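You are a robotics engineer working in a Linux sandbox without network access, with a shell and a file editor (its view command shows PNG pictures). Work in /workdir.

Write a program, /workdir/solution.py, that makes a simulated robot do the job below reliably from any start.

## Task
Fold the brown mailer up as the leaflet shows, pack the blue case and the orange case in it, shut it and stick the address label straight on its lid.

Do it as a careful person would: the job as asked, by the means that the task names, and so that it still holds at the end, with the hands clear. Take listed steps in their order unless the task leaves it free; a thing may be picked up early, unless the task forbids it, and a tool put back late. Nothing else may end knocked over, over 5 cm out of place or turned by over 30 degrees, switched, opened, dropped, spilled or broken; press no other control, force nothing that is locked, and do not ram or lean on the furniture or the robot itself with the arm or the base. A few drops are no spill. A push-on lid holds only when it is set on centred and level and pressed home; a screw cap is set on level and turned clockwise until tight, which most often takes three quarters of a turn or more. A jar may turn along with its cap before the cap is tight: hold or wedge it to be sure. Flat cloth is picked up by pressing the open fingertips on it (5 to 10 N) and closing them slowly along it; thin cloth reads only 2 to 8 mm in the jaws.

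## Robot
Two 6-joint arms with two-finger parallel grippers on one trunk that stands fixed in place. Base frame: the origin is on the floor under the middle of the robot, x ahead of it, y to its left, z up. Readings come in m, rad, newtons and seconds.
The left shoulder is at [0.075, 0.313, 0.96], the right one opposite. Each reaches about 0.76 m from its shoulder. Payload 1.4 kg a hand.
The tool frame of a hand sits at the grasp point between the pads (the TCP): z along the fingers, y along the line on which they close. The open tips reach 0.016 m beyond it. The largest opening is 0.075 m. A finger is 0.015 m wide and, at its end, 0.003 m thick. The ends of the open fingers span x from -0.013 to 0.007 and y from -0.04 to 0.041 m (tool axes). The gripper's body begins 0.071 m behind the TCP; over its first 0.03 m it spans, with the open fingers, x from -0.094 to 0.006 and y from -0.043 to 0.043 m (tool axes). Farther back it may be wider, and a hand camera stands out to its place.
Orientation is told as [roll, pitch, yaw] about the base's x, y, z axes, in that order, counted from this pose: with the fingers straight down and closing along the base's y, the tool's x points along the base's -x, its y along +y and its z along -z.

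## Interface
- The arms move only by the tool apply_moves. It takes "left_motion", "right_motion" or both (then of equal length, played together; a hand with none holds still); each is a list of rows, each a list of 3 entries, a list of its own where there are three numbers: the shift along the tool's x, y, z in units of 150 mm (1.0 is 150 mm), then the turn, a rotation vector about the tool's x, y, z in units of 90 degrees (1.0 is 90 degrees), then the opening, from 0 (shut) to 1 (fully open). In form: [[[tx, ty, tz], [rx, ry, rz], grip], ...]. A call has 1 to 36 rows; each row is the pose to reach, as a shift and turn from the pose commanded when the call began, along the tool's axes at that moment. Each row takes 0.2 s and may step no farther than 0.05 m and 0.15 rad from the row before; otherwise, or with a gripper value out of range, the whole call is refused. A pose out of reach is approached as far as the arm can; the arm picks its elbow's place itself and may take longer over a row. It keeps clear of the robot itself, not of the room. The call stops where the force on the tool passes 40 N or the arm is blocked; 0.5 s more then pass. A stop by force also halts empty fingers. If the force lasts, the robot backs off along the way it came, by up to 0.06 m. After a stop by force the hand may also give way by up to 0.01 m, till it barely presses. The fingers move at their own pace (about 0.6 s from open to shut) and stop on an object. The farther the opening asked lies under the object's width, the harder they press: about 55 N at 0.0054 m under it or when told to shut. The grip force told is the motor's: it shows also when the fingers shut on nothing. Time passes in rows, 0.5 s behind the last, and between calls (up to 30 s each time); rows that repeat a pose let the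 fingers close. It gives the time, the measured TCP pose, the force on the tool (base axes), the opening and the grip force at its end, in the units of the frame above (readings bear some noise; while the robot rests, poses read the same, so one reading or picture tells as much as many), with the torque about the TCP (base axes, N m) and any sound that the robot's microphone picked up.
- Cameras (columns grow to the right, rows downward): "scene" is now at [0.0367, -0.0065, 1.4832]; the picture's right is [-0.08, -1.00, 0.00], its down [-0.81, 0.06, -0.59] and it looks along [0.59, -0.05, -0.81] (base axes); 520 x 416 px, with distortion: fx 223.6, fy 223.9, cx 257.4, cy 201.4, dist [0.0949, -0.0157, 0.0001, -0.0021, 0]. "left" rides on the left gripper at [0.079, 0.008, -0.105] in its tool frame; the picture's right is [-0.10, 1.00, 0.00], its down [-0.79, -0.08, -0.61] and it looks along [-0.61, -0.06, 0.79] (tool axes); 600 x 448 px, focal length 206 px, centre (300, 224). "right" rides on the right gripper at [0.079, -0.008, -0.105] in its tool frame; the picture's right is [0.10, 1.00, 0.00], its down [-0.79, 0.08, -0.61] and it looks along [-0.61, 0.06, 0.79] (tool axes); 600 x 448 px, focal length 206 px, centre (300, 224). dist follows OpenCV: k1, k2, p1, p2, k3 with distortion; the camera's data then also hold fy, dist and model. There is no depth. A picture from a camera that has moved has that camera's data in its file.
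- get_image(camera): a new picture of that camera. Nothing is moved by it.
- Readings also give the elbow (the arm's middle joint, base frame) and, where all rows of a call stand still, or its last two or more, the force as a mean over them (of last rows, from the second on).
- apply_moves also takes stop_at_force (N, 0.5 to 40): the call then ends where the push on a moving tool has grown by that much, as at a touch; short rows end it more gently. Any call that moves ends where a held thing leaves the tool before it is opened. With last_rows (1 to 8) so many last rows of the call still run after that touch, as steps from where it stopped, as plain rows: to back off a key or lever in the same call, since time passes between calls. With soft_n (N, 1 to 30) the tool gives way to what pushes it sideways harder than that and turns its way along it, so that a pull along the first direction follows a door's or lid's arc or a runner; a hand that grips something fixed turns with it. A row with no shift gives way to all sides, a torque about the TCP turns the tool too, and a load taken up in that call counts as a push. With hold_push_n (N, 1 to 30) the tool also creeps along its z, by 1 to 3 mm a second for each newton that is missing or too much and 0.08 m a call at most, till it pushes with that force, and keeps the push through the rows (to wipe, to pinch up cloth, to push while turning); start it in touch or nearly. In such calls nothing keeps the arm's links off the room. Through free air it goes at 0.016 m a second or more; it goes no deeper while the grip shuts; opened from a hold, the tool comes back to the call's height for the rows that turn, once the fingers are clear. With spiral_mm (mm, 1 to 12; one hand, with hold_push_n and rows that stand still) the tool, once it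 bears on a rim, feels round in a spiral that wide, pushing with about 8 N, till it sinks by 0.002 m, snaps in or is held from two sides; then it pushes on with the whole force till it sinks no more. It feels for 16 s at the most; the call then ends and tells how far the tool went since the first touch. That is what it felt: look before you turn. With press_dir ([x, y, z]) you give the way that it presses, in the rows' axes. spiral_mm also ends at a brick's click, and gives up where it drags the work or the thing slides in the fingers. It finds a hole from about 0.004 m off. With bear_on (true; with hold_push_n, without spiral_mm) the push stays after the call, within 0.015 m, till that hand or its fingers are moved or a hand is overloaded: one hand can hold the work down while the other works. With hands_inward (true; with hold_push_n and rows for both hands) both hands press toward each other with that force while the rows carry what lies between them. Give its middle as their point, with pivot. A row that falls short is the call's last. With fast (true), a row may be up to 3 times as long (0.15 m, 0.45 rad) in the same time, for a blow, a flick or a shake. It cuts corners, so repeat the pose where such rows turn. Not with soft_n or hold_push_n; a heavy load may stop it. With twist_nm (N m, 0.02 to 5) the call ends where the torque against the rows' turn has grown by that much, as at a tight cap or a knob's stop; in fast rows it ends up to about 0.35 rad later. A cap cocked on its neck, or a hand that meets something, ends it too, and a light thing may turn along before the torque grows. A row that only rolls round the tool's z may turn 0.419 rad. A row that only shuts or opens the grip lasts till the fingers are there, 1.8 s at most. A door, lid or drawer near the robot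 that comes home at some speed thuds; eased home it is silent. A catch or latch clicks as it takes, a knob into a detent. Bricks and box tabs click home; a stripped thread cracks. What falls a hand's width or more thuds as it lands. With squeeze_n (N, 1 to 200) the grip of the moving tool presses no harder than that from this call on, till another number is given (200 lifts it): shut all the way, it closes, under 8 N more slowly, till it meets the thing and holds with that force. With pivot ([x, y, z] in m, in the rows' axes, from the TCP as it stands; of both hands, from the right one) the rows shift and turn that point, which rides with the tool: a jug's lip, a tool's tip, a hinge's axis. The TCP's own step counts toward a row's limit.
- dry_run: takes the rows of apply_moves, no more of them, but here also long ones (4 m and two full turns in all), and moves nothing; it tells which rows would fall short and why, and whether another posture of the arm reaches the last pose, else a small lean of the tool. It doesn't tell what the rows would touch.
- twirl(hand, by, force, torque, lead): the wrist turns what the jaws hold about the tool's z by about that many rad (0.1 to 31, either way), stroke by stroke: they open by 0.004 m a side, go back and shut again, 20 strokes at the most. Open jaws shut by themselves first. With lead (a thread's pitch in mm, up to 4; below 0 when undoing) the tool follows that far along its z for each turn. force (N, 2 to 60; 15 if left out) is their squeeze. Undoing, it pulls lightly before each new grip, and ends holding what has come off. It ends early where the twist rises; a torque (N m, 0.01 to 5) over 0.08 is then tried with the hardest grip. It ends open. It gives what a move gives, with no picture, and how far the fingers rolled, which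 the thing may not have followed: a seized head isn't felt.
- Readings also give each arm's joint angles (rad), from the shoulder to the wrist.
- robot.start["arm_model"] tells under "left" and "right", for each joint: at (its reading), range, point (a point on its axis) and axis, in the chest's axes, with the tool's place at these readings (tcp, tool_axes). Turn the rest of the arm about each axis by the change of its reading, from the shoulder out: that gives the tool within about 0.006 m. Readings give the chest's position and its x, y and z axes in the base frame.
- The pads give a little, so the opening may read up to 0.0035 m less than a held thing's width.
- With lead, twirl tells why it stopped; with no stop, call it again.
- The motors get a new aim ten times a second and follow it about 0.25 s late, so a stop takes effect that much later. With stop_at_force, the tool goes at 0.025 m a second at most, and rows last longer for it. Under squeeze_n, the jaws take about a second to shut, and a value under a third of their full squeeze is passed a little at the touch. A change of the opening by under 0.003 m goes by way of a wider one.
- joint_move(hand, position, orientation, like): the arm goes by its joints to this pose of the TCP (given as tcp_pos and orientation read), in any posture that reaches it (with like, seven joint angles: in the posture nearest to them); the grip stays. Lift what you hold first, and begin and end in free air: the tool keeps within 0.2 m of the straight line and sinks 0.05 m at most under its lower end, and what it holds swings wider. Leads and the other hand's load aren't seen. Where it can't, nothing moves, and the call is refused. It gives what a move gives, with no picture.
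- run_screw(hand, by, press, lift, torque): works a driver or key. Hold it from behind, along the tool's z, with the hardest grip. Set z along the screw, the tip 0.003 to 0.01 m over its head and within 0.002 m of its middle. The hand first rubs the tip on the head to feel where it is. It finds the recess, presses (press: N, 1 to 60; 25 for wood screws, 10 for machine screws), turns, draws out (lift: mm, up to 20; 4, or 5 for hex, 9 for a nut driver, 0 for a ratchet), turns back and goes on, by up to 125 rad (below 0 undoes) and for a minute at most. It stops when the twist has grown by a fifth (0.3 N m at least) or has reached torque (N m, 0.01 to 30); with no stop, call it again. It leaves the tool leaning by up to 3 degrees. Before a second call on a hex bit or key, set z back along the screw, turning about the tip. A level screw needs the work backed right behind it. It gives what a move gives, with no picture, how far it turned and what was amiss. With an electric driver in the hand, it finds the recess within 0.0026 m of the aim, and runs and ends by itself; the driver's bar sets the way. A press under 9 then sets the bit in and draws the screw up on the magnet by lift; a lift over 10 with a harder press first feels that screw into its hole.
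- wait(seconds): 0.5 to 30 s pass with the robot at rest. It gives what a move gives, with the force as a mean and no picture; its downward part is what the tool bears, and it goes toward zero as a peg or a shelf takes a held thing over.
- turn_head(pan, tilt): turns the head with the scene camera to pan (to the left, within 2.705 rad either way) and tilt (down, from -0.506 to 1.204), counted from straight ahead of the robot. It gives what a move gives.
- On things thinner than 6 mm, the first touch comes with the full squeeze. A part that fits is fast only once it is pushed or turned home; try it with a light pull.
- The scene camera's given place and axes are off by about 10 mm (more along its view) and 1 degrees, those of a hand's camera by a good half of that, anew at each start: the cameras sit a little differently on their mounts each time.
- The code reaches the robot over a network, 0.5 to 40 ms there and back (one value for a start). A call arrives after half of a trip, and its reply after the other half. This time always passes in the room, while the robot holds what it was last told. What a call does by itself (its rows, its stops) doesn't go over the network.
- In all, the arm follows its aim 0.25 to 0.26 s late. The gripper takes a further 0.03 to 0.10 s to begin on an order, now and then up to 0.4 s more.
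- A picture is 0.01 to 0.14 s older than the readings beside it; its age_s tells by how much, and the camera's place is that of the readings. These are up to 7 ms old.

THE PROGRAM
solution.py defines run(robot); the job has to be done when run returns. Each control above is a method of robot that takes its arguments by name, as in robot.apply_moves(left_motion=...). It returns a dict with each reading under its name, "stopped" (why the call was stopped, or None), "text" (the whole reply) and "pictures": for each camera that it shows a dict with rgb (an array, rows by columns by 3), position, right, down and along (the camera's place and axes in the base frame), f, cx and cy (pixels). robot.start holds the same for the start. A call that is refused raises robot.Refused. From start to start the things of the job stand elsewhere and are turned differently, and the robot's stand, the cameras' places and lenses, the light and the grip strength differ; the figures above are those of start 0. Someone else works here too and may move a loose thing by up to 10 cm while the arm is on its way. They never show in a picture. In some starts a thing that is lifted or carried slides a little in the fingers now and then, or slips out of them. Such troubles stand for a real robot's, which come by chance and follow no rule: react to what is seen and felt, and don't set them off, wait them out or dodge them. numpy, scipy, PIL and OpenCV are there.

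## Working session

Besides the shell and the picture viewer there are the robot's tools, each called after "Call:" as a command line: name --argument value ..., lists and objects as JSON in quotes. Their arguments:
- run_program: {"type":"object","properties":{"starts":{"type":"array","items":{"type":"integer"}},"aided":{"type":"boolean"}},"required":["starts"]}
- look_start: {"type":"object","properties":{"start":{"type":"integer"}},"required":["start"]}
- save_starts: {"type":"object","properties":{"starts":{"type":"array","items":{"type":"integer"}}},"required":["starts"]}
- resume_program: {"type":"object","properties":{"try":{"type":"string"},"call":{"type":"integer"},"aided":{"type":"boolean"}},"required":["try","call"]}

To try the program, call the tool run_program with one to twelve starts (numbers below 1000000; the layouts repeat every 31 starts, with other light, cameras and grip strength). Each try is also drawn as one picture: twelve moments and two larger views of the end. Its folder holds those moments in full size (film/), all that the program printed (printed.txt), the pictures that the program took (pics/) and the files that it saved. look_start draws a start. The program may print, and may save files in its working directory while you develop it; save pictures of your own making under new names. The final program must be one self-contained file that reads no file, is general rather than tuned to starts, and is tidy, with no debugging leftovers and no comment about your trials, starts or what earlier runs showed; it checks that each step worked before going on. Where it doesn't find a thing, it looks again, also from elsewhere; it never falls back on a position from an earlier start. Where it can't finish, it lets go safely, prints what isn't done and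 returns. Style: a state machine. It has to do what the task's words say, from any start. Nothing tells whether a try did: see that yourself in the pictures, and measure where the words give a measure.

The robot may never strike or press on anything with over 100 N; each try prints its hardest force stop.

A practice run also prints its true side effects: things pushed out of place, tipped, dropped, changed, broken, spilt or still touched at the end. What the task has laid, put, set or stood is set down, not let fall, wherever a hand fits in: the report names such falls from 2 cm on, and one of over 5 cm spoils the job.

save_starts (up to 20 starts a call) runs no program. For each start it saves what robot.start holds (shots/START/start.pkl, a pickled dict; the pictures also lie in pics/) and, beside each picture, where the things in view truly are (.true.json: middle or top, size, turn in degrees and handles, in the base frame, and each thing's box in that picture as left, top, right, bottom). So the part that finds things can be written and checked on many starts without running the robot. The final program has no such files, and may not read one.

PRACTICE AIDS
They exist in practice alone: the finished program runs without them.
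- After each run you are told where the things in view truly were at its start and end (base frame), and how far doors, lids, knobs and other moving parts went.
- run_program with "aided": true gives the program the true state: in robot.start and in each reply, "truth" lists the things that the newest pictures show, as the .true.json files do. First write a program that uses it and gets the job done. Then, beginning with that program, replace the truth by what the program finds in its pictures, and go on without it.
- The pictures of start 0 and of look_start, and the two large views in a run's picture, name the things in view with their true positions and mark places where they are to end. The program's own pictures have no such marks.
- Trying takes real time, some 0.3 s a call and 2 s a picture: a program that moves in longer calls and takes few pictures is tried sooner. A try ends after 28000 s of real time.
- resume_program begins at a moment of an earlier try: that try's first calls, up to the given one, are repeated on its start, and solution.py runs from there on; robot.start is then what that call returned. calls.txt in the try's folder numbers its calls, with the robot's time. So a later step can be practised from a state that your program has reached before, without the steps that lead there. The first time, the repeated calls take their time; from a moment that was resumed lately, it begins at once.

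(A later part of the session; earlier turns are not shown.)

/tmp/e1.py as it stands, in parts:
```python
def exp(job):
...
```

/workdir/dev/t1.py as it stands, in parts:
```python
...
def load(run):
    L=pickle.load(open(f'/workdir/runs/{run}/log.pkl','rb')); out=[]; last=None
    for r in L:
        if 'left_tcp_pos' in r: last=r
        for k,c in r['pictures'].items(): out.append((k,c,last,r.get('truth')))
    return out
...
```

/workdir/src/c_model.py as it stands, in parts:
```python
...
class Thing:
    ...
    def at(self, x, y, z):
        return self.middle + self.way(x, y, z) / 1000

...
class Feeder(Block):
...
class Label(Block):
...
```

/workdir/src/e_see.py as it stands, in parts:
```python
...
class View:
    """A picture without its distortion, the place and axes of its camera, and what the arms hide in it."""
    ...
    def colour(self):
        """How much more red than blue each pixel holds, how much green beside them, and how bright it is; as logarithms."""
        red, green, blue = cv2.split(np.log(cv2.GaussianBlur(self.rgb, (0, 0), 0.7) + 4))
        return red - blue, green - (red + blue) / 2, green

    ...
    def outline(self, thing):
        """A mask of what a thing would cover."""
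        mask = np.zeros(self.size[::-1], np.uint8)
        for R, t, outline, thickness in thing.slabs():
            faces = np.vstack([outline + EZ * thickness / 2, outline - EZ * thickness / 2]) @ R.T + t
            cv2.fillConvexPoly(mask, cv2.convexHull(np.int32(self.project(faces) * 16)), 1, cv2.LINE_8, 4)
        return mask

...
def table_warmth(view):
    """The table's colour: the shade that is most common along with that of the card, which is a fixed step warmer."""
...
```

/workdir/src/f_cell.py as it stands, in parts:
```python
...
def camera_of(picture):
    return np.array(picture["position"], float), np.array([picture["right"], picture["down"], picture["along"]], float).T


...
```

View /workdir/my/a.png

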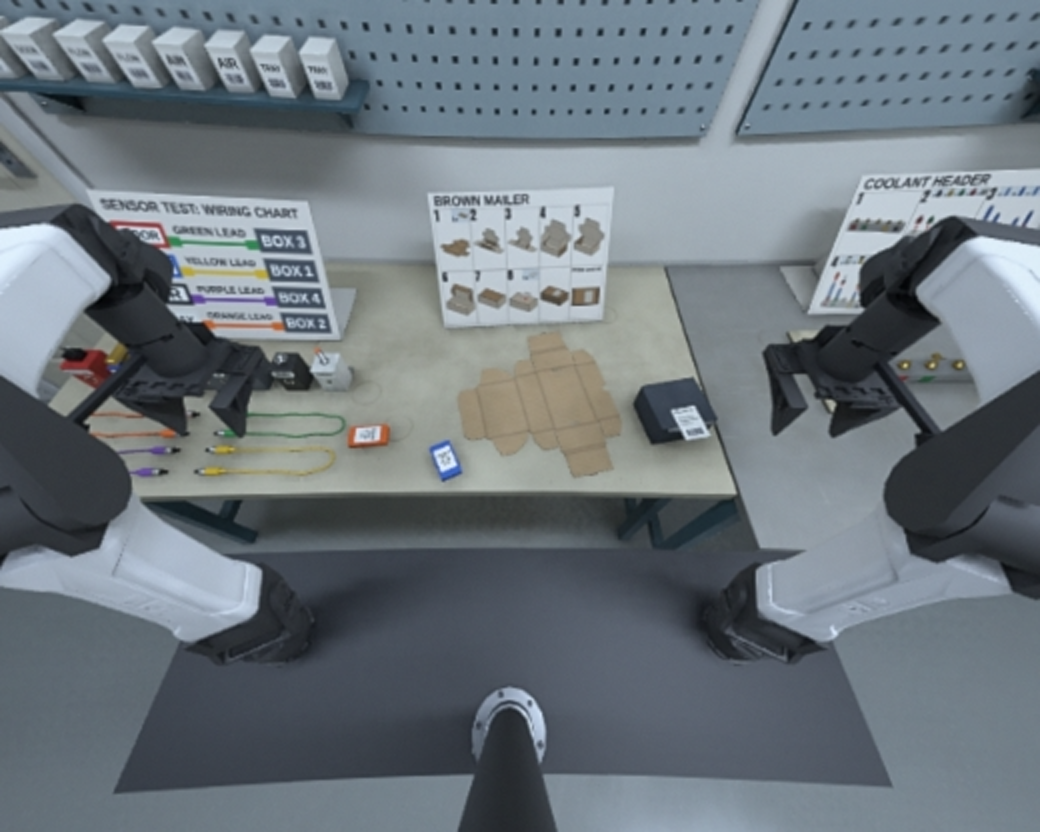

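```bash
cd /workdir; cat src/j_job.py
```

```text
# ---------------------------------------------------------------- the job, as a state machine

# For each state that sorts things out after a failure, the states that it serves.
REVIEWS = {
    "look_round": (),
    "review_blank": ("clear_cases", "slide_blank", "pinch_side", "take_front"),
    "review_front": ("raise_floor", "crease_back", "stand_front"),
    "review_side": ("fold_ears", "lift_side", "roll_side", "seat_side", "swap_hands"),
    "review_box": ("place_box", "fetch_box", "pack", "fold_wings", "bend_flap", "tuck_lid", "press_lid", "check_lid", "open_lid"),
    "review_label": ("take_label", "stick_label", "smooth_label")}
TRIES = 4
PARTS = ("left side", "right side", "blue case", "orange case", "lid", "label")


class Job(Skills):
    """Each state is a method that does one step, checks it and names the next state."""

    def __init__(self, robot):
        super().__init__(robot)
        self.grasp = FRONT_GRASP
        self.side = "left"
        self.presses = 0
        self.done, self.visits = set(), Counter()

    def work(self, state="look_round"):
        failures = Counter()
        while state:
            dev_state(self, state)  #DEV
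            self.visits[state] += 1
            try:
                state = getattr(self, state)()
            except (Trouble, self.robot.Refused) as trouble:
                dev_trouble(self, trouble)  #DEV
                failures[state, self.side] += 0.5 if isinstance(trouble, (Slipped, Moved)) else 1
                if failures[state, self.side] >= TRIES:
                    return self.give_up(trouble)
                state = next(review for review, states in REVIEWS.items() if state in (review, *states))

    def give_up(self, trouble):
        for _ in range(2):
            with suppress(Trouble, self.robot.Refused):
                self.clear_hands()
        note("GAVE UP")  #DEV
        print("Stopped, as %s. Not done: %s." % (trouble, ", ".join(part for part in PARTS if part not in self.done)))

    # ------------------------------------------------------------ getting ready

    def look_round(self):
        self.take(self.robot.turn_head(pan=0.0, tilt=1.0))
        self.park("right", "left")
        view = self.look()
        fit = self.find_blank(view, LOOSE)
        self.mailer = fit.thing
        if self.sight_blank(view) is None:
            raise Trouble("the flat mailer isn't to be seen")
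        self.survey(view)
        self.calibrate()
        for name in CASES:
            self.spot_case(name)
        self.park()
        self.survey(self.look())
        x, y, yaw = STATIONS["closing"][0]
        self.choose_label_hold([Mailer(x=x, y=y, yaw=yaw + turn) for turn in (-10, 0, 10)])
        for name in STATIONS:
            self.choose_station(name, but=CASES)
        return "clear_cases"

    def clear_cases(self):
        """Take the cases out of the room that the folding needs."""
        self.measure()
        for name in CASES:
            self.spot_case(name)
        balls = self.work_balls()
        for name in sorted(CASES, key=lambda name: self.cases[name]["x"]):
            room = (self.cases[name].distance(balls[:, :3]) - balls[:, 3]).min()
            if room < 0.012:
                self.move_case(name, balls, room)
        self.park()
        for name in CASES:
            self.spot_case(name)
        return "slide_blank"

    def slide_blank(self):
        self.measure()
        for _ in range(9):
            if apart(self.mailer, self.stations["scoop"]) < 0.014:
                return "pinch_side"
            self.slide_stroke(self.slide_path()[1])
        raise Trouble("the blank doesn't slide to its place")

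    def review_blank(self):
        self.clear_hands()
        self.mailer = Mailer(x=self.mailer["x"], y=self.mailer["y"], yaw=self.mailer["yaw"])
        return "clear_cases"

    # ------------------------------------------------------------ front and back wall

    def touch_end(self, m, tilt, grip):
        """Run a left fingertip along the table up to the end of the left side. Gives the blank as it is felt there."""
        def way(r, **more):
            return end_way(m, 0, r, tilt, grip, **more)

        self.run("left", way(125, above=8), way(124, above=2), way(124, down=4), step=0.007, ramp=2)
        self.run("left", way(115, inward=4, down=4), step=0.007, ramp=1.5, rest=1)
        miss = m.own(self["left"].tip(finger_toward(way(0).R, -EZ))) + [FLOOR_X + 114, 0, 0]
        dev_side('touch %s' % miss)  #DEV
        x, y, z = m.at(np.clip(miss[0], -6, 6), 0, np.clip(miss[2], -4, 4))
        return m.but(x=x, y=y, z=z - TABLE)

    def scoop_side(self, m):
        """Curl the end up by a pad's friction on its edge, till it stays off the table; then slide the pad under it and pinch."""
        for tilt, lifts in ((10, (2, 10)), (14, (2, 10, 20, 31))):
            way = partial(end_way, self.touch_end(m, tilt, 0.55))
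            self.run("left", way(0, 115, tilt, 0.55, inward=4), way(2, 115, tilt, 0.55, inward=4), step=0.005, ramp=1.5)
            self.run("left", *[way(lift, 114, tilt, 0.55, inward=3.5, up=0.5) for lift in lifts[1:]],
                     step=0.009, rest=len(lifts) // 2)
            dev_side('up')  #DEV
            self.run("left", way(lifts[-1] / 3, 115, tilt, 0.55, inward=1.5), way(lifts[-1] / 3, 127, tilt, 0.55), step=0.012)
            dev_side('off')  #DEV
        self.run("left", way(0, 125, 25, 0.36, above=4), way(0, 123, 25, 0.36, down=2),
                 way(0, 114, 25, 0.36, inward=2.5, down=2), step=0.007, ramp=1.5)
        dev_side('in')  #DEV
        self.run("left", way(5, 112, 35, 0.36, inward=2.5), way(9, 106, 50, 0.36, inward=2.5),
                 way(12, 96, 62, 0.3, inward=2.5, up=0.3), step=0.007, rest=1)
        dev_side('under')  #DEV
        R = self["left"].goal.R
        finger = finger_toward(R, -EZ)
        tip = self["left"].tip(finger)
        self.move({"left": [at_tip(tip, R, 0.3, finger, m.way(1, 0, 0.5)), at_tip(tip, R, 0.04, finger, 0.5 * EZ)]})
        return self.shut("left")

    def pinch_side(self):
        """Work a finger under the end of the left side, which is limp enough for that, while the right hand holds the blank."""
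        m = self.mailer
        point = m.at(40, -10, 3)
        scenes = [(m, point + EZ * 0.001, end_way(m, 0, 123, 10, 0.6))]
        R = self.best_axes("right", scenes, ("floor", "table"), m.R @ heading(-20, 62, 0, -1), (0, 15, 28, 40))
        self.go("left", end_way(m, 0, 123, 10, 0.6, above=25))
        self.go("right", at_tip(point + EZ * 0.025, R))
        m = self.confirm()
        self.press_on(at_tip(m.at(40, -10, 3), R), "right", 14)
        for _ in range(4):
            if self.scoop_side(m):
                break
            self.run("left", end_way(m, 12, 130, 50, 0.55), end_way(m, 6, 125, 10, 0.55), step=0.02)
        else:
            raise Trouble("the left hand doesn't get under the blank")
        self.lift_off("right")
        return "take_front"

    def take_front(self):
        """Lift the blank by its left side, and hand its front wall to the right hand."""
        self.park("right")
        self.mailer = hanging(self.stations["handover"])
        start, end = self["left"].goal, lifted_way(self.mailer)
        self.run("left", start.but(EZ * 0.03), start.toward(end, 0.25).but(EZ * 0.02), end, step=0.02)
        self.wait(1)
        sway = {"x": 0.012, "y": 0.012, "yaw": 5, "roll": 5, "pitch": 5, "back": 2, "left outer": 6, "left inner": 8}
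        self.go("right", front_way(self.measure(sway).but(front=4), FRONT_GRASP).back(0.055, 0.9))
        way = front_way(self.measure(sway).but(front=4), FRONT_GRASP)
        self.run("right", way.back(0.04, 0.9), way.but(grip=0.9), step=0.015)
        self.run("right", way.but(grip=0.16), rest=1)
        if not self.shut("right"):
            raise Trouble("the right hand missed the front wall")
        self.let_go("left", 0.6, 0.05)
        return "raise_floor"

    def measure_grasp(self, free):
        """See the mailer, and with it where the right hand holds the front wall."""
        R, t = self.measure(free).frames["front"]
        (x, y, _), fingers = (self["right"].tip() - t) @ R * 1000, self["right"].pose[1][:, 2] @ R
        self.grasp = x, -FLOOR_Y - y, np.degrees(np.arctan2(-fingers[0], fingers[1]))
        note("grasp", np.array(self.grasp))  #DEV

    def hold_front(self, *steps, **options):
        """Take the front wall through (mailer, push) pairs."""
        self.run("right", *[front_way(m, self.grasp, push) for m, push in steps], **options)
        self.mailer = steps[-1][0]

    def raise_floor(self):
        """Stand the floor up about the back crease, while the left hand holds the back wall down."""
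        self.hold_front((self.stations["raising"].but(plate=20, front=8, z=0.008), (0, 0)), step=0.015)
        self.mailer = self.stations["raising"].but(propped=1, pitch=-16, back=7, front=9)
        self.measure_grasp({"pitch": 4, "roll": 3, "front": 4, "back": 4})
        m = self.stations["raising"].but(plate=20, front=8)
        point = m.at(-25, 80, 3)
        scenes = [(m.but(plate=a), point + EZ * 0.001, front_way(m.but(plate=a), self.grasp)) for a in (20, 82)]
        usual = m.R @ aim(lean(15, 126), rot_z(200 * DEG)[:, 0])
        R = self.best_axes("left", scenes, ("back", "lid", "table"), usual, (0, 15, 28, 40))
        self.go("left", at_tip(point + EZ * 0.04, R))
        self.run_both({"left": at_tip(point + EZ * 0.014, R), "right": front_way(m, self.grasp)}, step=0.012)
        self.press_on(at_tip(point, R), "left", 16)
        self.mailer = m.but(plate=22, front=5)
        self.measure_grasp({"plate": 3, "front": 4, "lid": 3})
        m = self.mailer.but(front=3, lid=0)
        for plate in (35, 60, 82):
            c, s = np.cos(plate * DEG), np.sin(plate * DEG)
            self.hold_front((m.but(plate=plate), (2 * s + plate / 20 * c, 2 * c - plate / 20 * s)), step=0.015)
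        self.lift_off("left", 0.02)
        self.done.add("floor")
        self.park("left")
        return "crease_back"

    def crease_back(self):
        """Turn the blank to where the right hand can bend the back crease right over, and then to where its sides are folded."""
        m, there = self.mailer.but(yaw=wrap(self.mailer["yaw"], 360), front=2), self.stations["creasing"]
        turning = [(spun(m, there, t).but(plate=76 + 10 * t, z=0.008), (0, 0)) for t in np.linspace(0, 1, 7)]
        self.hold_front((m.but(plate=76, z=0.005), (0, 0)), *turning)
        for plate, push in ((88, (0, -2)), (95, (1.5, -6)), (108, (1, -6)), (120, (0, -6)), (132, (-1, -5)), (143, (-1.5, -4))):
            self.hold_front((there.but(plate=plate), push), step=0.012)
        self.hold_front((there.but(plate=151), (-1.5, -4)))
        self.wait(20)
        self.done.add("back")
        self.hold_front((there.but(plate=120), (0, -3)), (there.but(plate=100, z=0.008), (0, 0)))
        m = self.stations["left"]
        self.hold_front(*[(swung_back(there, m, t), (0, 0)) for t in np.linspace(0, 1, 6)])
        return "stand_front"

    def stand_front(self):
        """Lay the floor on the table, which leaves the back wall standing, and fold the front wall up."""
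        station = self.stations["left"]
        m = self.mailer.but({name: station[name] for name in ("x", "y", "z", "yaw", "roll", "pitch", "plate", "back")})
        self.hold_front((m.but(plate=36, front=4, z=0.004), (0, 0)), (m.but(plate=20, front=24), (0, -2)),
                        (m.but(front=52), (0, -3)), (m.but(front=75), (0, -4)), (m.but(front=88), (0, -5)), step=0.015)
        self.fold(back=78, front=87)
        self.measure_grasp({"back": 8, "lid": 3, "front": 3})
        return "fold_ears"

    def review_front(self):
        """Take the front wall again if it was lost and stands off the table."""
        self.withdraw("left")
        if not self["right"].holds:
            self.withdraw("right")
            self.fold(z=0, roll=0, pitch=0, propped=0)
            stances = [{"plate": 0, "back": 0} | {fold: a} for a in (0, 25, 50, 75) for fold in ("back", "plate")]
            m = self.measure({"plate": 8, "back": 8, "front": 10}, [stances, [{"front": a} for a in (0, 30, 55)]])
            way = front_way(m, FRONT_GRASP)
            if way.tip[2] < TABLE + 0.012:
                return "review_blank"
            self.go("right", way.back(0.05, 0.5))
            self.run("right", way.but(grip=0.5), step=0.015)
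            if not self.shut("right"):
                raise Trouble("the right hand missed the front wall")
            self.grasp = FRONT_GRASP
        return "stand_front" if "back" in self.done else "crease_back" if "floor" in self.done else "raise_floor"

    # ------------------------------------------------------------ the sides

    def fold_ears(self):
        """Fold in the two ears of a side, while the other hand presses the box onto the table."""
        hand, s = self.side, -SIDE[self.side]
        self.run(OTHER[hand], self[OTHER[hand]].goal.but(push=-12 * EZ), ramp=4)
        for wall, k, spot in (("back", 1, (35, 17)), ("front", -1, (31, 27))):
            ear = "%s %s ear" % (hand, wall)
            if ear not in self.done:
                usual = aim(lean(40, 90 - 90 * s - 25 * k * s), -s * EX)
                self.overbend(hand, ear, (s * (EAR_X + spot[0]), k * (FLOOR_Y + spot[1])), 158, 40 / spot[0], usual,
                              (20, 30, 40, 50, 60), [self.mailer.but(back=92)] * (wall == "back"))
                self.done.add(ear)
        self.measure({"back": 5, "lid": 3})
        return "lift_side"

    def lift_side(self):
        """Tip the box with the other hand, so that a fingertip gets under a side that lies flat, and set it down again."""
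        m, hand, other = self.mailer, self.side, OTHER[self.side]
        self.clicked = False
        self.go(hand, side_way(m, hand, 0, 0, 60, r=76, y=-20, off=0, above=20))
        hold = self.ease(other)

        def tipped(share):
            if hand == "left":
                return hold.but(EZ * 0.04 * share)
            return turned(hold, m.at(-85, 0, 0), m.way(0, -12 * DEG * share, 0)).but(push=-3 * EZ)

        self.run(other, tipped(1), step=0.02)
        self.run(hand, side_way(m, hand, 0, 0, 60, r=36, y=-20, off=0, above=13), step=0.015)
        lifts = [side_way(m, hand, 20, 0, 60, y=-16, press=1), side_way(m, hand, 25, 0, 59, press=1.3),
                 side_way(m, hand, 30, 0, 56, press=1.3)]
        self.run_both({hand: lifts, other: [tipped(0.5), hold, hold.but(push=-14 * EZ)]}, step=0.012, ramp=5)
        self.fold(side_folds(hand, 30, 0))
        m = self.measure({"back": 4, hand + " outer": 10, hand + " inner": 8})
        if m[hand + " outer"] < 9:
            raise Trouble("the fingertip didn't get under the %s side" % hand)
        self.run(hand, side_way(m, hand, 50, 0, 42, press=1.2), step=0.012)
        if hand == "left":
            self.stand_side(rest=3)
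            self.run(hand, side_way(m, hand, 60, 0, 30), side_way(m, hand, 35, 0, 50), side_way(m, hand, 35, 0, 50, r=80),
< truncated lines 290-503 >
...  def bend_flap(self):
        """Crease the tuck flap with the right hand. If the box has slid away from that before, the left hand bears on it."""
        steadied = self.visits["bend_flap"] > 1
        if steadied:
            self.steady_box()
        self.hold_flap("right", BENDING_X)
        m = self.mailer.but(back=81)
        for lid, tilt in ((-4, 35), (-14, 55), (-18, 72), (-20, 87)):
            if tilt > flap_slope(m):
                bent = m.but(lid=lid, flap=tilt + 9 - lid)
                self.run("right", flap_grip(bent, "right", BENDING_X, tilt, push=(0.7, -2.5)), step=0.015)
                if tilt < 60 and not steadied:
                    self.check_sliding(m.but(lid=0, flap=tilt + 9))
                    dev_force(self, tilt)  #DEV
        self.wait(3)
        self.run("right", flap_grip(m.but(back=83, lid=0, flap=62), "right", BENDING_X, 55), step=0.02)
        self.let_go("right", 0.8, 0.07)
        self.fold(back=83, lid=0, flap=56)
        if steadied:
            self.lift_off("left", 0.02)
        self.park("right", "left")
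        if apart(self.measure({"back": 3, "lid": 4, "flap": 10}), m) > 0.025 and self.mailer["lid"] > 20:
            raise Trouble("the lid has bent instead of its flap")
        return "tuck_lid"

    def check_sliding(self, m):
        """See that the box stays in its place while its flap is bent; it may tip a little."""
        fit = fit_mailer(m, self.look(), LOOSE | {"z": 0.004, "pitch": 4, "back": 3, "lid": 6, "flap": 8}, ())
        note("sliding", m.own(fit.thing.middle), fit)  #DEV
        if m.own(fit.thing.middle)[1] > 20:
            self.mailer = fit.thing.but(z=0, pitch=0, lid=0, flap=10)
            raise Moved("the box slides away")

    def fork_flap(self):
        """Bend the tuck flap down with one of the left fingertips and bring the other one up behind the lid.
        Gives how firm the flap has proved: its crease goes limp if the lid has to be opened again."""
        def standing(m):
            return m.but(back=83, lid=max(0, m["back"] + m["lid"] - 83), flap=56)

        bend, firmnesses = (104, (0.3, 0.55, 0.8, 1.0)) if self.visits["open_lid"] else (110, (1.0, 1.2))
        self.go("left", flap_press(standing(self.mailer), 15, 1, off=25))
        m = standing(self.confirm({"back": 3, "lid": 4, "flap": 8}))
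        self.run("left", flap_press(m, 5, 1, off=4), step=0.01)
        if self.lag("left") > 0.013:
            raise Trouble("the left hand doesn't get to the tuck flap")
        for lid, flap, tilt, grip, press, down in ((5, 72, 5, 1, 0.3, 1.5), (8, 95, 0, 0.9, 1, 2)):
            way = flap_press(m.but(lid=m["lid"] + lid, flap=flap), tilt, grip, press=press, down=down)
            self.run("left", way.but(push=way.push * firmnesses[0]), step=0.01)
        way = flap_press(m.but(lid=m["lid"] + 8, flap=bend), 0, 0.65, press=1.2, down=1.9)
        for firm in firmnesses:
            self.run("left", way.but(push=way.push * firm), step=0.01)
            if self["left"].tip()[2] < way.tip[2] + 0.004:
                break
        self.mailer = m.but(back=84, lid=m["lid"] + 9, flap=bend + 2)
        spans = [flap_span(self.mailer, 0, grip, force * firm) for grip, force in ((0.55, 2.4), (0.47, 1.8), (FORK, 1.4))]
        self.run("left", *spans, rest=1)
        _, behind, below = (self["left"].goal.tip - self["left"].tip()) @ m.R
        if behind > 0.007 and below < -0.002 or below > 0.008 or self["left"].gap > 0.037:
            self.fold(lid=m["lid"] + 5, flap=50)
            raise Trouble("the tuck flap doesn't bend")
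        return firm

    def tuck_lid(self):
        """Keep the flap bent between the left fingertips and bring the lid down, till the right hand takes it over."""
        self.presses = 0
        firm = self.fork_flap()
        m, inward = self.mailer, 1.5 * firm
        for back, lid, tilt in ((87, 18, 5), (89, 27, 11), (90, 36, 18), (90, 45, 25), (90, 54, 33), (90, 63, 43), (90, 71, 52)):
            m = m.but(back=back, lid=max(lid, m["lid"]))
            self.run("left", flap_span(m, tilt, FORK, inward, firm * (1.3 - lid / 150)), step=0.01)
            if lid > 40 and self.lag("left") > 0.025:
                self.fold(back=86, lid=lid - 15, flap=80)
                raise Trouble("the lid catches on the box")
            bearing = -self["left"].exerted() @ m.frames["lid"][0][:, 1]
            inward = np.clip(inward + 0.4 * (2.2 * firm - bearing), -1, 2.5 * firm)
        self.run("left", flap_span(m.but(lid=74, flap=92), 50, 0.48, 0, 0.5), rest=1)
        self.mailer = m.but(back=83, lid=84, flap=86)
        self.meet_lid()
        self.run("left", self["left"].goal.back(0.02), self["left"].goal.back(0.05).but(EZ * 0.02), step=0.01)
        self.park("left")
        return "press_lid"

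    def meet_lid(self):
        self.go("right", lid_press(self.mailer, off=25), margin=0.005)
        self.run("right", lid_press(self.mailer, off=4), lid_press(self.mailer, press=3), step=0.008)

    def press_lid(self):
        """Press the lid home with the right hand, and draw it toward the front wall, which seats the flap."""
        if self.parked("right"):
            self.meet_lid()
        m = self.mailer.but(back=83)
        presses = [lid_press(m.but(lid=lid), press=force) for lid, force in ((90, 3), (95, 4), (98, 6))]
        self.run("right", *presses, step=0.008, rest=1)
        way = self["right"].goal
        self.run("right", way.but(m.way(0, -0.008, 0), push=m.way(0, -2.5, -7)), step=0.004, rest=2)
        self.wait(10)
        self.presses += 1
        self.lift_off("right", 0.05)
        self.fold(SHUT)
        self.park()
        return "check_lid"

    def check_lid(self):
        """Look at the lid from the side, to see whether it has stayed down."""
        m = self.measure({"back": 3})
        view = self.peer("left", m.at(0, -10, 58), m.at(-215, -45, 125))
        stances = [{"lid": lid, "flap": flap} for lid in range(0, 61, 15) for flap in (0, 25, 55, 85)]
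        stances += [{"lid": lid, "flap": 90} for lid in (75, 90)]
        seen = self.measure({"z": 0.004, "back": 2, "lid": 6, "flap": 10}, [stances], view)
        slit = slit_width(view, seen)
        gaping = max(180 - seen["back"] - seen["lid"], 1.25 * slit)
        note("gaping %.1f slit %.1f" % (gaping, slit))  #DEV
        self.mailer = m.but(back=seen["back"], lid=180 - seen["back"] - gaping, flap=seen["flap"])
        self.park("left")
        self.done.discard("lid")
        if gaping > 6 or slit > 0.7:
            return "press_lid" if gaping < 18 and self.presses < 2 else "open_lid" if gaping < 72 else "fold_wings"
        self.done.add("lid")
        self.presses = 0
        self.fold(SHUT)
        return None if "label" in self.done else "take_label"

    def open_lid(self):
        """Raise a lid that its flap doesn't hold and straighten the flap, with the left hand bearing on the box."""
        if self.visits["open_lid"] > 2 * TRIES:
            raise Trouble("the lid doesn't stay shut")
        self.presses = 0
        self.steady_box()
        m, lid = self.mailer, self.mailer["back"] + self.mailer["lid"] - 88
        if lid > 62:
            self.go("right", flap_touch(m, lid, off=30))
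            self.run("right", flap_touch(m, lid, off=8), flap_touch(m, lid, press=2), step=0.006, rest=1)
            self.run("right", *[flap_touch(m, angle, press=2) for angle in np.linspace(lid, 38, 7)], step=0.006, rest=3)
            self.run("right", flap_touch(m, 38, off=30), step=0.012)
            self.fold(back=84, lid=50, flap=70)
        self.hold_flap("right", BENDING_X)
        m = self.mailer
        tilt = flap_slope(m)

        def way(lid):
            return flap_grip(m.but(back=83, lid=lid, flap=tilt + 7 - lid), "right", BENDING_X, tilt)

        self.run("right", *[way(lid) for lid in np.linspace(m["back"] + m["lid"] - 83, -14, 7)], step=0.012)
        self.wait(10)
        self.run("right", flap_grip(m.but(back=83, lid=8, flap=24), "right", BENDING_X, 25), step=0.015, rest=8)
        self.run("right", flap_grip(m.but(back=83, lid=5, flap=48), "right", BENDING_X, 46), step=0.015)
        self.let_go("right", 0.8, 0.07)
        self.fold(back=83, lid=5, flap=50)
        self.lift_off("left", 0.02)
        self.park()
        return "check_lid"

    def astray(self):
        """Whether the box has been moved to where the hands have no room."""
        return apart(self.mailer, self.stations["closing"]) > 0.025 and self.station_room("closing", self.mailer) < 0

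    def fetch_box(self):
        if self.visits["fetch_box"] > 2 * TRIES:
            raise Trouble("the box doesn't stay in its place")
        self.take_side()
        return "place_box"

    def review_box(self):
        """See where the box stands, and how far its lid has got."""
        self.clear_hands()
        if self.visits["tuck_lid"]:
            self.measure({"back": 3, "lid": 6, "flap": 12}, [[{"lid": angle} for angle in (0, 20, 40, 55, 90)]])
            return "check_lid"
        self.measure({"back": 3, "lid": 6, "flap": 12})
        return "fetch_box" if self.astray() else "pack"

    # ------------------------------------------------------------ the label

    def take_label(self):
        """Pinch the end of the label that stands out from the feeder, and peel it off upward."""
        self.find_label(self.look())
        self.choose_label_hold([self.mailer])

        def way(y, z, grip):
            return label_way(self.label, self.label_hold, (0, y, z), grip, self.label_rise)

        self.go("right", way(-62, 13, 0.5))
        fit = Fit(self.label, [self.look("right")], {"x": 0.004, "y": 0.004, "yaw": 3}, "bright")
        note("label", self.label, fit); compare(self)  #DEV
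        if fit.share > 0.7 and apart(fit.thing, self.label) < 0.015:
            self.set_label(fit.thing)
        else:
            before = self.label
            self.find_label(self.look())
            if apart(before, self.label) > 0.01:
                raise Moved("the label has been moved")
        misses = min(self.visits["take_label"] - 1, 2)
        pinch = partial(label_pinch, self.label, self.label_hold, self.label_rise)
        under = pinch(-18 - 6 * misses, 0.6, 11 + 2 * misses)
        self.run("right", under.but(self.label.way(0, -0.016, 0)), under, step=0.01, rest=1)
        self.run("right", pinch(self.label_rise / 2, 0.3, 11 + 2 * misses), step=0.006)
        self.run("right", pinch(self.label_rise, 0, 11 + 2 * misses), rest=6, squeeze_n=20)
        self.run("right", *[way(y, z, 0) for y, z in ((-22, 15), (-20, 25), (-14, 45), (-10, 75))], step=0.005)
        return "stick_label"

    def sight_label(self):
        """Hold the label over the lid and look at both.
        Gives the box as the right hand has to take it to be, for the label to land right."""
        m = self.measure()
        self.go("right", label_way(m, self.label_hold, (LABEL_X, LABEL_PINCH, 110), 0, 30))
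        x, y, z = m.at(LABEL_X, LABEL_PINCH + 24 * np.cos(30 * DEG), 110 - 24 * np.sin(30 * DEG))
        usual = Label(x=x, y=y, z=z - TABLE, yaw=m["yaw"], pitch=-30)
        elsewhere = 0.02 * min(self.visits["stick_label"] - 1, 3)
        view = self.peer("left", usual.middle, usual.middle + m.way(-0.07, 0.01 + elsewhere, 0.19 + elsewhere))
        m = self.measure(view=view)
        held, _ = search(view, usual, view.evidence("bright"), range(-24, 25, 6), *around(usual, 0.025), z - TABLE, 0.002)
        for _ in range(4):
            fit = Fit(held, [view], {"x": 0.004, "y": 0.004, "z": 0.005, "yaw": 8, "pitch": 4}, "paper")
            held = fit.thing
        note("held label", usual, fit, TRUTH.get("address label"))  #DEV
        if fit.count < 15 or fit.share < 0.5:
            raise Trouble("the right hand doesn't hold the label")
        pinch = m.at(LABEL_X, LABEL_PINCH, 0) + usual.at(0, -24, 0) - held.at(0, -24, 0)
        return m.placed((LABEL_X, LABEL_PINCH), pinch, m["yaw"] + usual["yaw"] - held["yaw"])

    def stick_label(self):
        """Lay the label on the lid, hold it there with the left hand, let it go and smooth it down."""
        aimed = self.sight_label()
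        m = self.mailer

        def way(y, z, rise=25, grip=0.0, down=0):
            return label_way(aimed, self.label_hold, (LABEL_X, LABEL_PINCH + y, z), grip, rise, down)

        def wipe(y, z, down=0):
            return wipe_way(m, LABEL_X, y, z, down)

        self.run("right", way(0, 110, 30), way(0, 95, 30), way(-1, 87, 30), step=0.006)
        self.run("right", way(-5, 76, 27), way(-6, 67), way(-6, 62, down=1), step=0.004, rest=1)
        self.go("left", wipe(23, 85), margin=0.008)
        self.run("left", wipe(23, 64), wipe(23, 58, 2), wipe(23, 58, 6), step=0.006, rest=1)
        self.run("right", way(-6, 67, grip=0.16), rest=1, squeeze_n=200)
        self.run("right", way(-27, 68, grip=0.16), way(-38, 80, grip=0.16), step=0.004)
        self.park("right")
        self.run("left", wipe(-2, 58, 6), wipe(-28, 58, 6), step=0.006)
        self.lift_off("left", 0.05)
        self.park()
        return "smooth_label"

    def smooth_label(self):
        """See that the label lies on the lid, and press its middle and its corners on."""
        m = self.measure()
        view = self.peer("left", m.at(0, 0, 58), m.at(-70, -10, 250))
        m = self.measure(view=view)
        x, y, z = m.at(LABEL_X, 0, 58)
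        rough, filled = search(view, Label(x=x, y=y, z=z - TABLE, yaw=m["yaw"]), view.evidence("bright"), range(-40, 41, 8),
                               (x - 0.035, x + 0.035), (y - 0.05, y + 0.05), z - TABLE, 0.002)
        fit = Fit(rough, [view], {"x": 0.003, "y": 0.003, "yaw": 4}, "paper")
        note("stuck label %.2f" % filled, fit, m.own(fit.thing.middle), fit.thing["yaw"] - m["yaw"]); dev_label()  #DEV
        if filled < 0.4 or fit.share < 0.6:
            raise Trouble("the label doesn't lie on the lid")
        spots = [m.own(fit.thing.at(x, y, 0))[:2] for x, y in ((0, 0), (-15, 24), (15, 24), (15, -24), (-15, -24))]
        self.go("left", wipe_way(m, *spots[0], 85), margin=0.008)
        for x, y in spots:
            way = partial(wipe_way, m, x, y)
            self.run("left", way(72), way(62), way(58, 2), way(58, 6), step=0.008, rest=1)
            self.run("left", way(58), way(72), step=0.008, ramp=3)
        self.lift_off("left")
        self.park()
        dev_label()  #DEV
        self.done.add("label")
        return "check_lid"

    def review_label(self):
        """See whether the label is still on its feeder, in the right hand or on the lid."""
        self.withdraw("left")
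        if not self.parked("right"):
            self.lift_off("right", 0.04)
            self.go("right", PARK["right"].but(grip=self["right"].goal.grip))
        with suppress(Trouble):
            self.find_label(self.look())
            return "take_label"
        return "smooth_label" if self["right"].goal.grip else "stick_label"
```

```bash
cd /workdir; ls shots | tr '\n' ' '; ls runs | awk -F_ '{print $2}' | sort -u | wc -l; cat dev/hooks.py | head -80; python3 - <<'E'
import json,glob
f=sorted(glob.glob('/workdir/shots/*/pics/*scene*.true.json'))
print(len(f), f[:2])
print(open(f[0]).read()[:1500])
E
```

```text
0 1 10 11 12 13 14 15 16 17 18 19 2 20 21 22 23 24 25 26 27 28 29 3 30 4 5 6 7 8 9 116


# ---- development hooks
import pickle, time, os, traceback
np.set_printoptions(precision=1, suppress=True, linewidth=250)
LOG = open('log.txt', 'a')
TRUTH, CLOCK, VIEWS = {}, [0.0], []
def true_state(name):
    t = TRUTH.get(name)
    return t and dict(x=t['centre'][0], y=t['centre'][1], yaw=t['yaw'])
def true_folds():
    return {n[13:].replace('wall top','top').replace(' wall','').replace('lid wing','wing').replace('tuck ',''): t['now'] for n, t in TRUTH.items() if 'now' in t and 'mailer' in n}
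short = lambda n: ''.join(w[0] for w in n.split()) if ' ' in n else n
def show(a):
    if isinstance(a, Fit): return '%s n%d/%.2f' % (show(a.thing), a.count, a.share) + ' sd ' + ' '.join('%.1f' % (v * (1000 if k in 'xyz' else 1)) for k, v in a.spread.items())
    if isinstance(a, Thing): return '<' + ' '.join('%s %.0f' % (short(k), v * (1000 if k in ('x', 'y', 'z') else 1)) for k, v in a.state.items() if not isinstance(a, Mailer) or k in ('x', 'y', 'z', 'yaw', 'roll', 'pitch', 'plate', 'front', 'back', 'lid', 'flap')) + '>'
    if isinstance(a, float): return '%.3f' % a
    return str(a).replace('array', '').replace('\n', '')
def note(*a): print('%4.0f' % CLOCK[0], *map(show, a), file=LOG, flush=True)
def dev_truth(reply):
    if 'truth' in reply: TRUTH.update({t['name']: t for t in reply['truth']})
SEEN = {}
def dev_folds(force=False):
    out = []
    for k, v in sorted(true_folds().items()):
        if abs(v - SEEN.get(k, 0)) > (1.5 if k == 'back' else 2.5) or (force and abs(v) > 3): SEEN[k] = v; out.append('%s %.0f' % (short(k), v))
    return ' '.join(out)
def dev_off(m):
    t = TRUTH.get('brown mailer')
    if not t or not m: return ''
    R, c = m.frames['floor']; d = (np.array(t['centre']) - (c + R[:, 2] * .0012)) @ rot_z(m['yaw'] * DEG) * 1000
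    return 'm %.0f %.0f %.0f' % tuple(d) + (' %.0fd' % wrap(t['yaw'] - m['yaw'], 360) if t['tilt'] < 60 else '') + (' t%d' % t['tilt'] if t['tilt'] else '')
LAST = {}
def dev_reply(rig, reply):
    CLOCK[0] = reply.get('time', CLOCK[0]); dev_truth(reply); LAST['n'] = LAST.get('n', 0) + 1
    for l in reply['text'].split('\n'):
        if l and (':' not in l or any(k in l for k in ('reach', 'sound', 'heard', 'click', 'stop'))) and 'so far' not in l: note('   >>', l[:200])
def dev_moved(rig, paths, ok):
    names = [f.name for f in traceback.extract_stack() if f.name not in ('run', 'run_both', 'move', 'dev_moved', 'work', '<module>', '<lambda>')]
    m = getattr(rig, 'mailer', None); folds = dev_folds()
    if m and rig.bench:
        for h in paths:
            near = {k: round(v * 1000) for k, v in Space(rig[h], rig.obstacles()).gaps(rig[h].now).items() if v < 0.004 and k in rig.obstacles() and not (k in CASES and 'case' in ' '.join(names))}
            if near and not (names[-1] in ('take_label', 'shut') and h == 'right' and 'take_label' in names): note('  NEAR', names[-1], h, near)
    if not m or ('go' in names and not folds and ok) or 'calibrate' in names: return
    o = ['  .' + names[-1][:10]]
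    for h in paths:
        a = rig[h]; Z = rot_z(m['yaw'] * DEG); w = paths[h][-1]
        o.append('%s(%.0f %.0f %.0f) lag(%.0f %.0f %.0f) g%.1f' % (h[0], *((a.tip() - m.middle * [1, 1, 0] - EZ * TABLE) @ Z * 1000), *((a.tip() - w.tip) @ Z * 1000), a.gap * 1000))
    note(*o, folds, '|', dev_off(m))
def dev_fit(cell, fit, free, views=()):
    if views: dev_save('fit_%d' % views[0].number, dict(state=fit.thing.state, views=[v.number for v in views], free=free, start=cell.mailer.state))
    T = true_folds(); m = fit.thing
    note('  fit n%d/%.2f' % (fit.count, fit.share), dev_off(m), *['%s %.0f(%s)' % (short(k), m[k] * (1000 if k in 'xyz' else 1), '%.0f' % T[k] if k in T else '') for k in free or {} if k not in ('x', 'y', 'yaw')])
STOP = []
class Halt(Exception): pass
CALLS = [0]
class Counted:
    def __init__(s, robot): s._r = robot
    def __getattr__(s, name):
        f = getattr(s._r, name)
        if name in ('start', 'Refused'): return f
        def call(**k):
            CALLS[0] += 1; r = f(**k); CLOCK[0] = r.get('time', CLOCK[0]); return r
        return call
def dev_state(cell, state):
    note('STATE', state, '#%d' % CALLS[0], 'at', cell.mailer, dev_folds(True), 'cpu %.0f' % time.process_time())
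    dev_save('at_%s' % state + ('-%d' % CALLS[0]) * os.path.exists('at_%s.pkl' % state), freeze(cell.__dict__) | {'_time': CLOCK[0], '_call': CALLS[0]})
    if state in STOP: raise Halt()
def dev_run(robot, stop=(), state=None, before=None, pkl=None):
    import glob
    STOP.extend(stop); dev_truth(robot.start); robot = Counted(robot); t = robot.start.get('time', 0)
    if t > 0:
        for path in [pkl] if pkl else sorted(glob.glob('/workdir/runs/*/at_*.pkl'), key=os.path.getmtime, reverse=True):
            d = pickle.load(open(path, 'rb'))
            if pkl or abs(d['_time'] - t) < 0.16 and (not state or 'at_%s' % state in path): break
        else: note('NO STATE FOR', t); return
        job = object.__new__(Job); job.__dict__.update(getattr(Job, 'dev_defaults', {})); job.__dict__.update(thaw(d)); job.robot, job.reply = robot, robot.start; job.visits = Counter(job.visits)
        state = state or os.path.basename(path)[3:-4].split('-')[0]; CALLS[0] = d.get('_call', 0); CLOCK[0] = t; note('resumed', path)
        if pkl:
31 ['/workdir/shots/0/pics/000_scene.true.json', '/workdir/shots/1/pics/000_scene.true.json']
{"time_s": 0.0, "things": [{"name": "brown mailer", "centre": [0.465, 0.047, 0.741], "size": [0.166, 0.099, 0.003], "yaw": -126.0, "tilt": 0, "foot_top_z": [0.74, 0.743], "box": [216, 210, 261, 250]}, {"name": "blue case", "centre": [0.493, 0.319, 0.748], "size": [0.044, 0.078, 0.017], "yaw": 154.0, "tilt": 0, "foot_top_z": [0.74, 0.757], "box": [158, 217, 183, 235]}, {"name": "brown mailer inside", "top": [0.468, 0.044, 0.743], "size": [0.122, 0.072], "yaw": -126.0}, {"name": "orange case", "centre": [0.668, 0.281, 0.748], "size": [0.044, 0.078, 0.017], "yaw": -102.0, "tilt": 0, "foot_top_z": [0.74, 0.757], "box": [177, 182, 194, 199]}, {"name": "address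 label", "centre": [0.542, -0.262, 0.815], "size": [0.05, 0.07, 0.0], "yaw": -116.0, "tilt": 0, "foot_top_z": [0.815, 0.816]}, {"name": "brown mailer right front ear", "centre": [0.344, 0.009, 0.741], "handles": [[0.338, -0.006, 0.741]], "moves": "turns", "axis": [-0.81, 0.59, 0.0], "pivot": [0.355, 0.028, 0.741], "now": -0.0, "shut_open": [90.0, 0.0], "box": [244, 250, 261, 264]}, {"name": "brown mailer right inner wall", "centre": [0.364, -0.093, 0.741], "handles": [[0.353, -0.108, 0.741]], "moves": "turns", "axis": [-0.81, 0.59, 0.0], "pivot": [0.38, -0.071, 0.741], "now": -0.0, "shut_open": [90.0, 0.0], "box": [268, 242, 289, 264]}, {"name": "brown mailer right wall top", "centre": [0.382, -0.068, 0.741], "moves": "turns", "axis": [-0.81, 0.59, 0.0], "pivot": [0.384, -0.065, 0.741], "now": -0.0, "shut_open": [90.0, 0.0], 
```

Call:
save_starts --starts '[300,301,302,303,304,305,306,307,308,309,310,311,312,313,314,315,316,317,318,319]'

```text
shots/300: start.pkl, pics/000_scene.true.json, pics/000_right.true.json, pics/000_left.true.json
shots/301: start.pkl, pics/000_scene.true.json, pics/000_right.true.json, pics/000_left.true.json
shots/302: start.pkl, pics/000_scene.true.json, pics/000_right.true.json, pics/000_left.true.json
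shots/303: start.pkl, pics/000_scene.true.json, pics/000_right.true.json, pics/000_left.true.json
shots/304: start.pkl, pics/000_scene.true.json, pics/000_right.true.json, pics/000_left.true.json
shots/305: start.pkl, pics/000_scene.true.json, pics/000_right.true.json, pics/000_left.true.json
shots/306: start.pkl, pics/000_scene.true.json, pics/000_right.true.json, pics/000_left.true.json
shots/307: start.pkl, pics/000_scene.true.json, pics/000_right.true.json, pics/000_left.true.json
shots/308: start.pkl, pics/000_scene.true.json, pics/000_right.true.json, pics/000_left.true.json
shots/309: start.pkl, pics/000_scene.true.json, pics/000_right.true.json, pics/000_left.true.json
shots/310: start.pkl, pics/000_scene.true.json, pics/000_right.true.json, pics/000_left.true.json
shots/311: start.pkl, pics/000_scene.true.json, pics/000_right.true.json, pics/000_left.true.json
shots/312: start.pkl, pics/000_scene.true.json, pics/000_right.true.json, pics/000_left.true.json
shots/313: start.pkl, pics/000_scene.true.json, pics/000_right.true.json, pics/000_left.true.json
shots/314: start.pkl, pics/000_scene.true.json, pics/000_right.true.json, pics/000_left.true.json
shots/315: start.pkl, pics/000_scene.true.json, pics/000_right.true.json, pics/000_left.true.json
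shots/316: start.pkl, pics/000_scene.true.json, pics/000_right.true.json, pics/000_left.true.json
shots/317: start.pkl, pics/000_scene.true.json, pics/000_right.true.json, pics/000_left.true.json
shots/318: start.pkl, pics/000_scene.true.json, pics/000_right.true.json, pics/000_left.true.json
shots/319: start.pkl, pics/000_scene.true.json, pics/000_right.true.json, pics/000_left.true.json
```

```bash
cd /workdir; cat > dev/firsts.py <<'E'
exec(open('/workdir/dev/lib.py').read())
import re
def truth_of(s):
    f='/workdir/shots/%d/pics/000_scene.true.json'%(s%31)
    return {t['name']:t for t in json.load(open(f))['things']}
def raw(f,w=None):
    j=json.load(open(f[:-4]+'.json')); j['rgb']=cv2.imread(f)[...,::-1]
    v=View(j,*camera_of(j),w)
    if w is None: v.warmth=table_warmth(v)
    return v
def firsts():
    out={}
    for d in sorted(glob.glob('/workdir/runs/*_start*')):
        s=int(d.split('start')[-1])
        fs=[f for f in sorted(glob.glob(d+'/pics/*_scene.png')) if 3<=int(os.path.basename(f)[:3])<=9]
        if fs and int(os.path.basename(d)[:3])>=95: out[s]=fs[0]
    return out
E
python3 - <<'E'
exec(open('/workdir/dev/firsts.py').read())
F=firsts(); print(len(F))
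t=truth_of(110); print([ (k,v.get('centre'),v.get('yaw')) for k,v in t.items() if 'mailer' not in k])
rows=[]
for s,f in sorted(F.items()):
    v=raw(f); T=truth_of(s)
    if 'address label' not in T: print(s,'no truth'); continue
    L=T['address label']; lab=Label(x=L['centre'][0],y=L['centre'][1],z=0.075,yaw=L['yaw'])
    x,y,_=lab.at(0,48,0); fd=Feeder(x=x,y=y,yaw=lab['yaw'])
    mf=(cv2.erode(v.outline(fd),np.ones((7,7),np.uint8))>0)&(cv2.dilate(v.outline(lab),np.ones((7,7),np.uint8))==0)
    w,l=v.colour[0]-v.warmth,v.colour[2]-v.table_light
    near=cv2.dilate(v.outline(lab),np.ones((5,5),np.uint8))>0
    top=near&(l>np.percentile(l[near],80))
    rows.append((s,v.warmth,np.exp(v.table_light),np.median(w[mf]),np.median(l[mf]),np.median(w[top]),np.median(l[top])))
R=np.array(rows); np.set_printoptions(precision=2,suppress=True,linewidth=200)
print('start warmth light | feeder w l | label w l')
print(np.percentile(R,[0,5,25,50,75,95,100],axis=0))
print(R[np.argsort(-R[:,3])[:6]]); print(R[np.argsort(-R[:,4])[:4]]); print(R[np.argsort(-R[:,5])[:4]]);print(R[np.argsort(R[:,6])[:4]])
E
```

```text
114
[('blue case', [0.359, 0.137, 0.748], -65.0), ('orange case', [0.415, 0.305, 0.748], -175.0), ('address label', [0.414, -0.359, 0.815], -78.0), ('label feeder', [0.461, -0.349, 0.777], -78.0)]
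start warmth light | feeder w l | label w l
[[  0.     0.02  91.92  -0.34  -1.2   -0.27   0.15]
 [  5.65   0.06 147.49  -0.33  -0.92  -0.21   0.17]
 [ 30.25   0.13 163.26  -0.32  -0.81  -0.19   0.23]
 [ 58.5    0.17 178.11  -0.31  -0.77  -0.17   0.27]
 [ 86.75   0.22 192.68  -0.29  -0.73  -0.15   0.31]
 [109.35   0.29 209.93  -0.25  -0.68  -0.12   0.36]
 [115.     0.32 222.35  -0.17  -0.24  -0.09   0.79]]
[[ 93.     0.15 169.26  -0.17  -0.45  -0.16   0.32]
 [  0.     0.14 131.03  -0.21  -0.62  -0.15   0.34]
 [ 38.     0.21 214.99  -0.21  -0.63  -0.2    0.17]
 [106.     0.28 162.85  -0.24  -0.78  -0.19   0.32]
 [ 12.     0.28 191.44  -0.24  -0.78  -0.2    0.19]
 [ 36.     0.15 163.71  -0.24  -0.8   -0.16   0.23]]
[[110.     0.02  91.92  -0.32  -0.24  -0.15   0.79]
 [ 93.     0.15 169.26  -0.17  -0.45  -0.16   0.32]
 [  0.     0.14 131.03  -0.21  -0.62  -0.15   0.34]
 [ 38.     0.21 214.99  -0.21  -0.63  -0.2    0.17]]
[[104.     0.06 205.09  -0.32  -0.74  -0.09   0.2 ]
 [ 57.     0.06 214.29  -0.32  -0.72  -0.11   0.17]
 [ 98.     0.1  192.36  -0.32  -0.76  -0.11   0.25]
 [ 97.     0.1  205.67  -0.31  -0.79  -0.11   0.21]]
[[ 17.     0.21 183.54  -0.3   -0.84  -0.18   0.15]
 [107.     0.19 222.35  -0.3   -0.71  -0.18   0.15]
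 [ 38.     0.21 214.99  -0.21  -0.63  -0.2    0.17]
 [ 48.     0.3  164.84  -0.32  -0.88  -0.18   0.17]]
```

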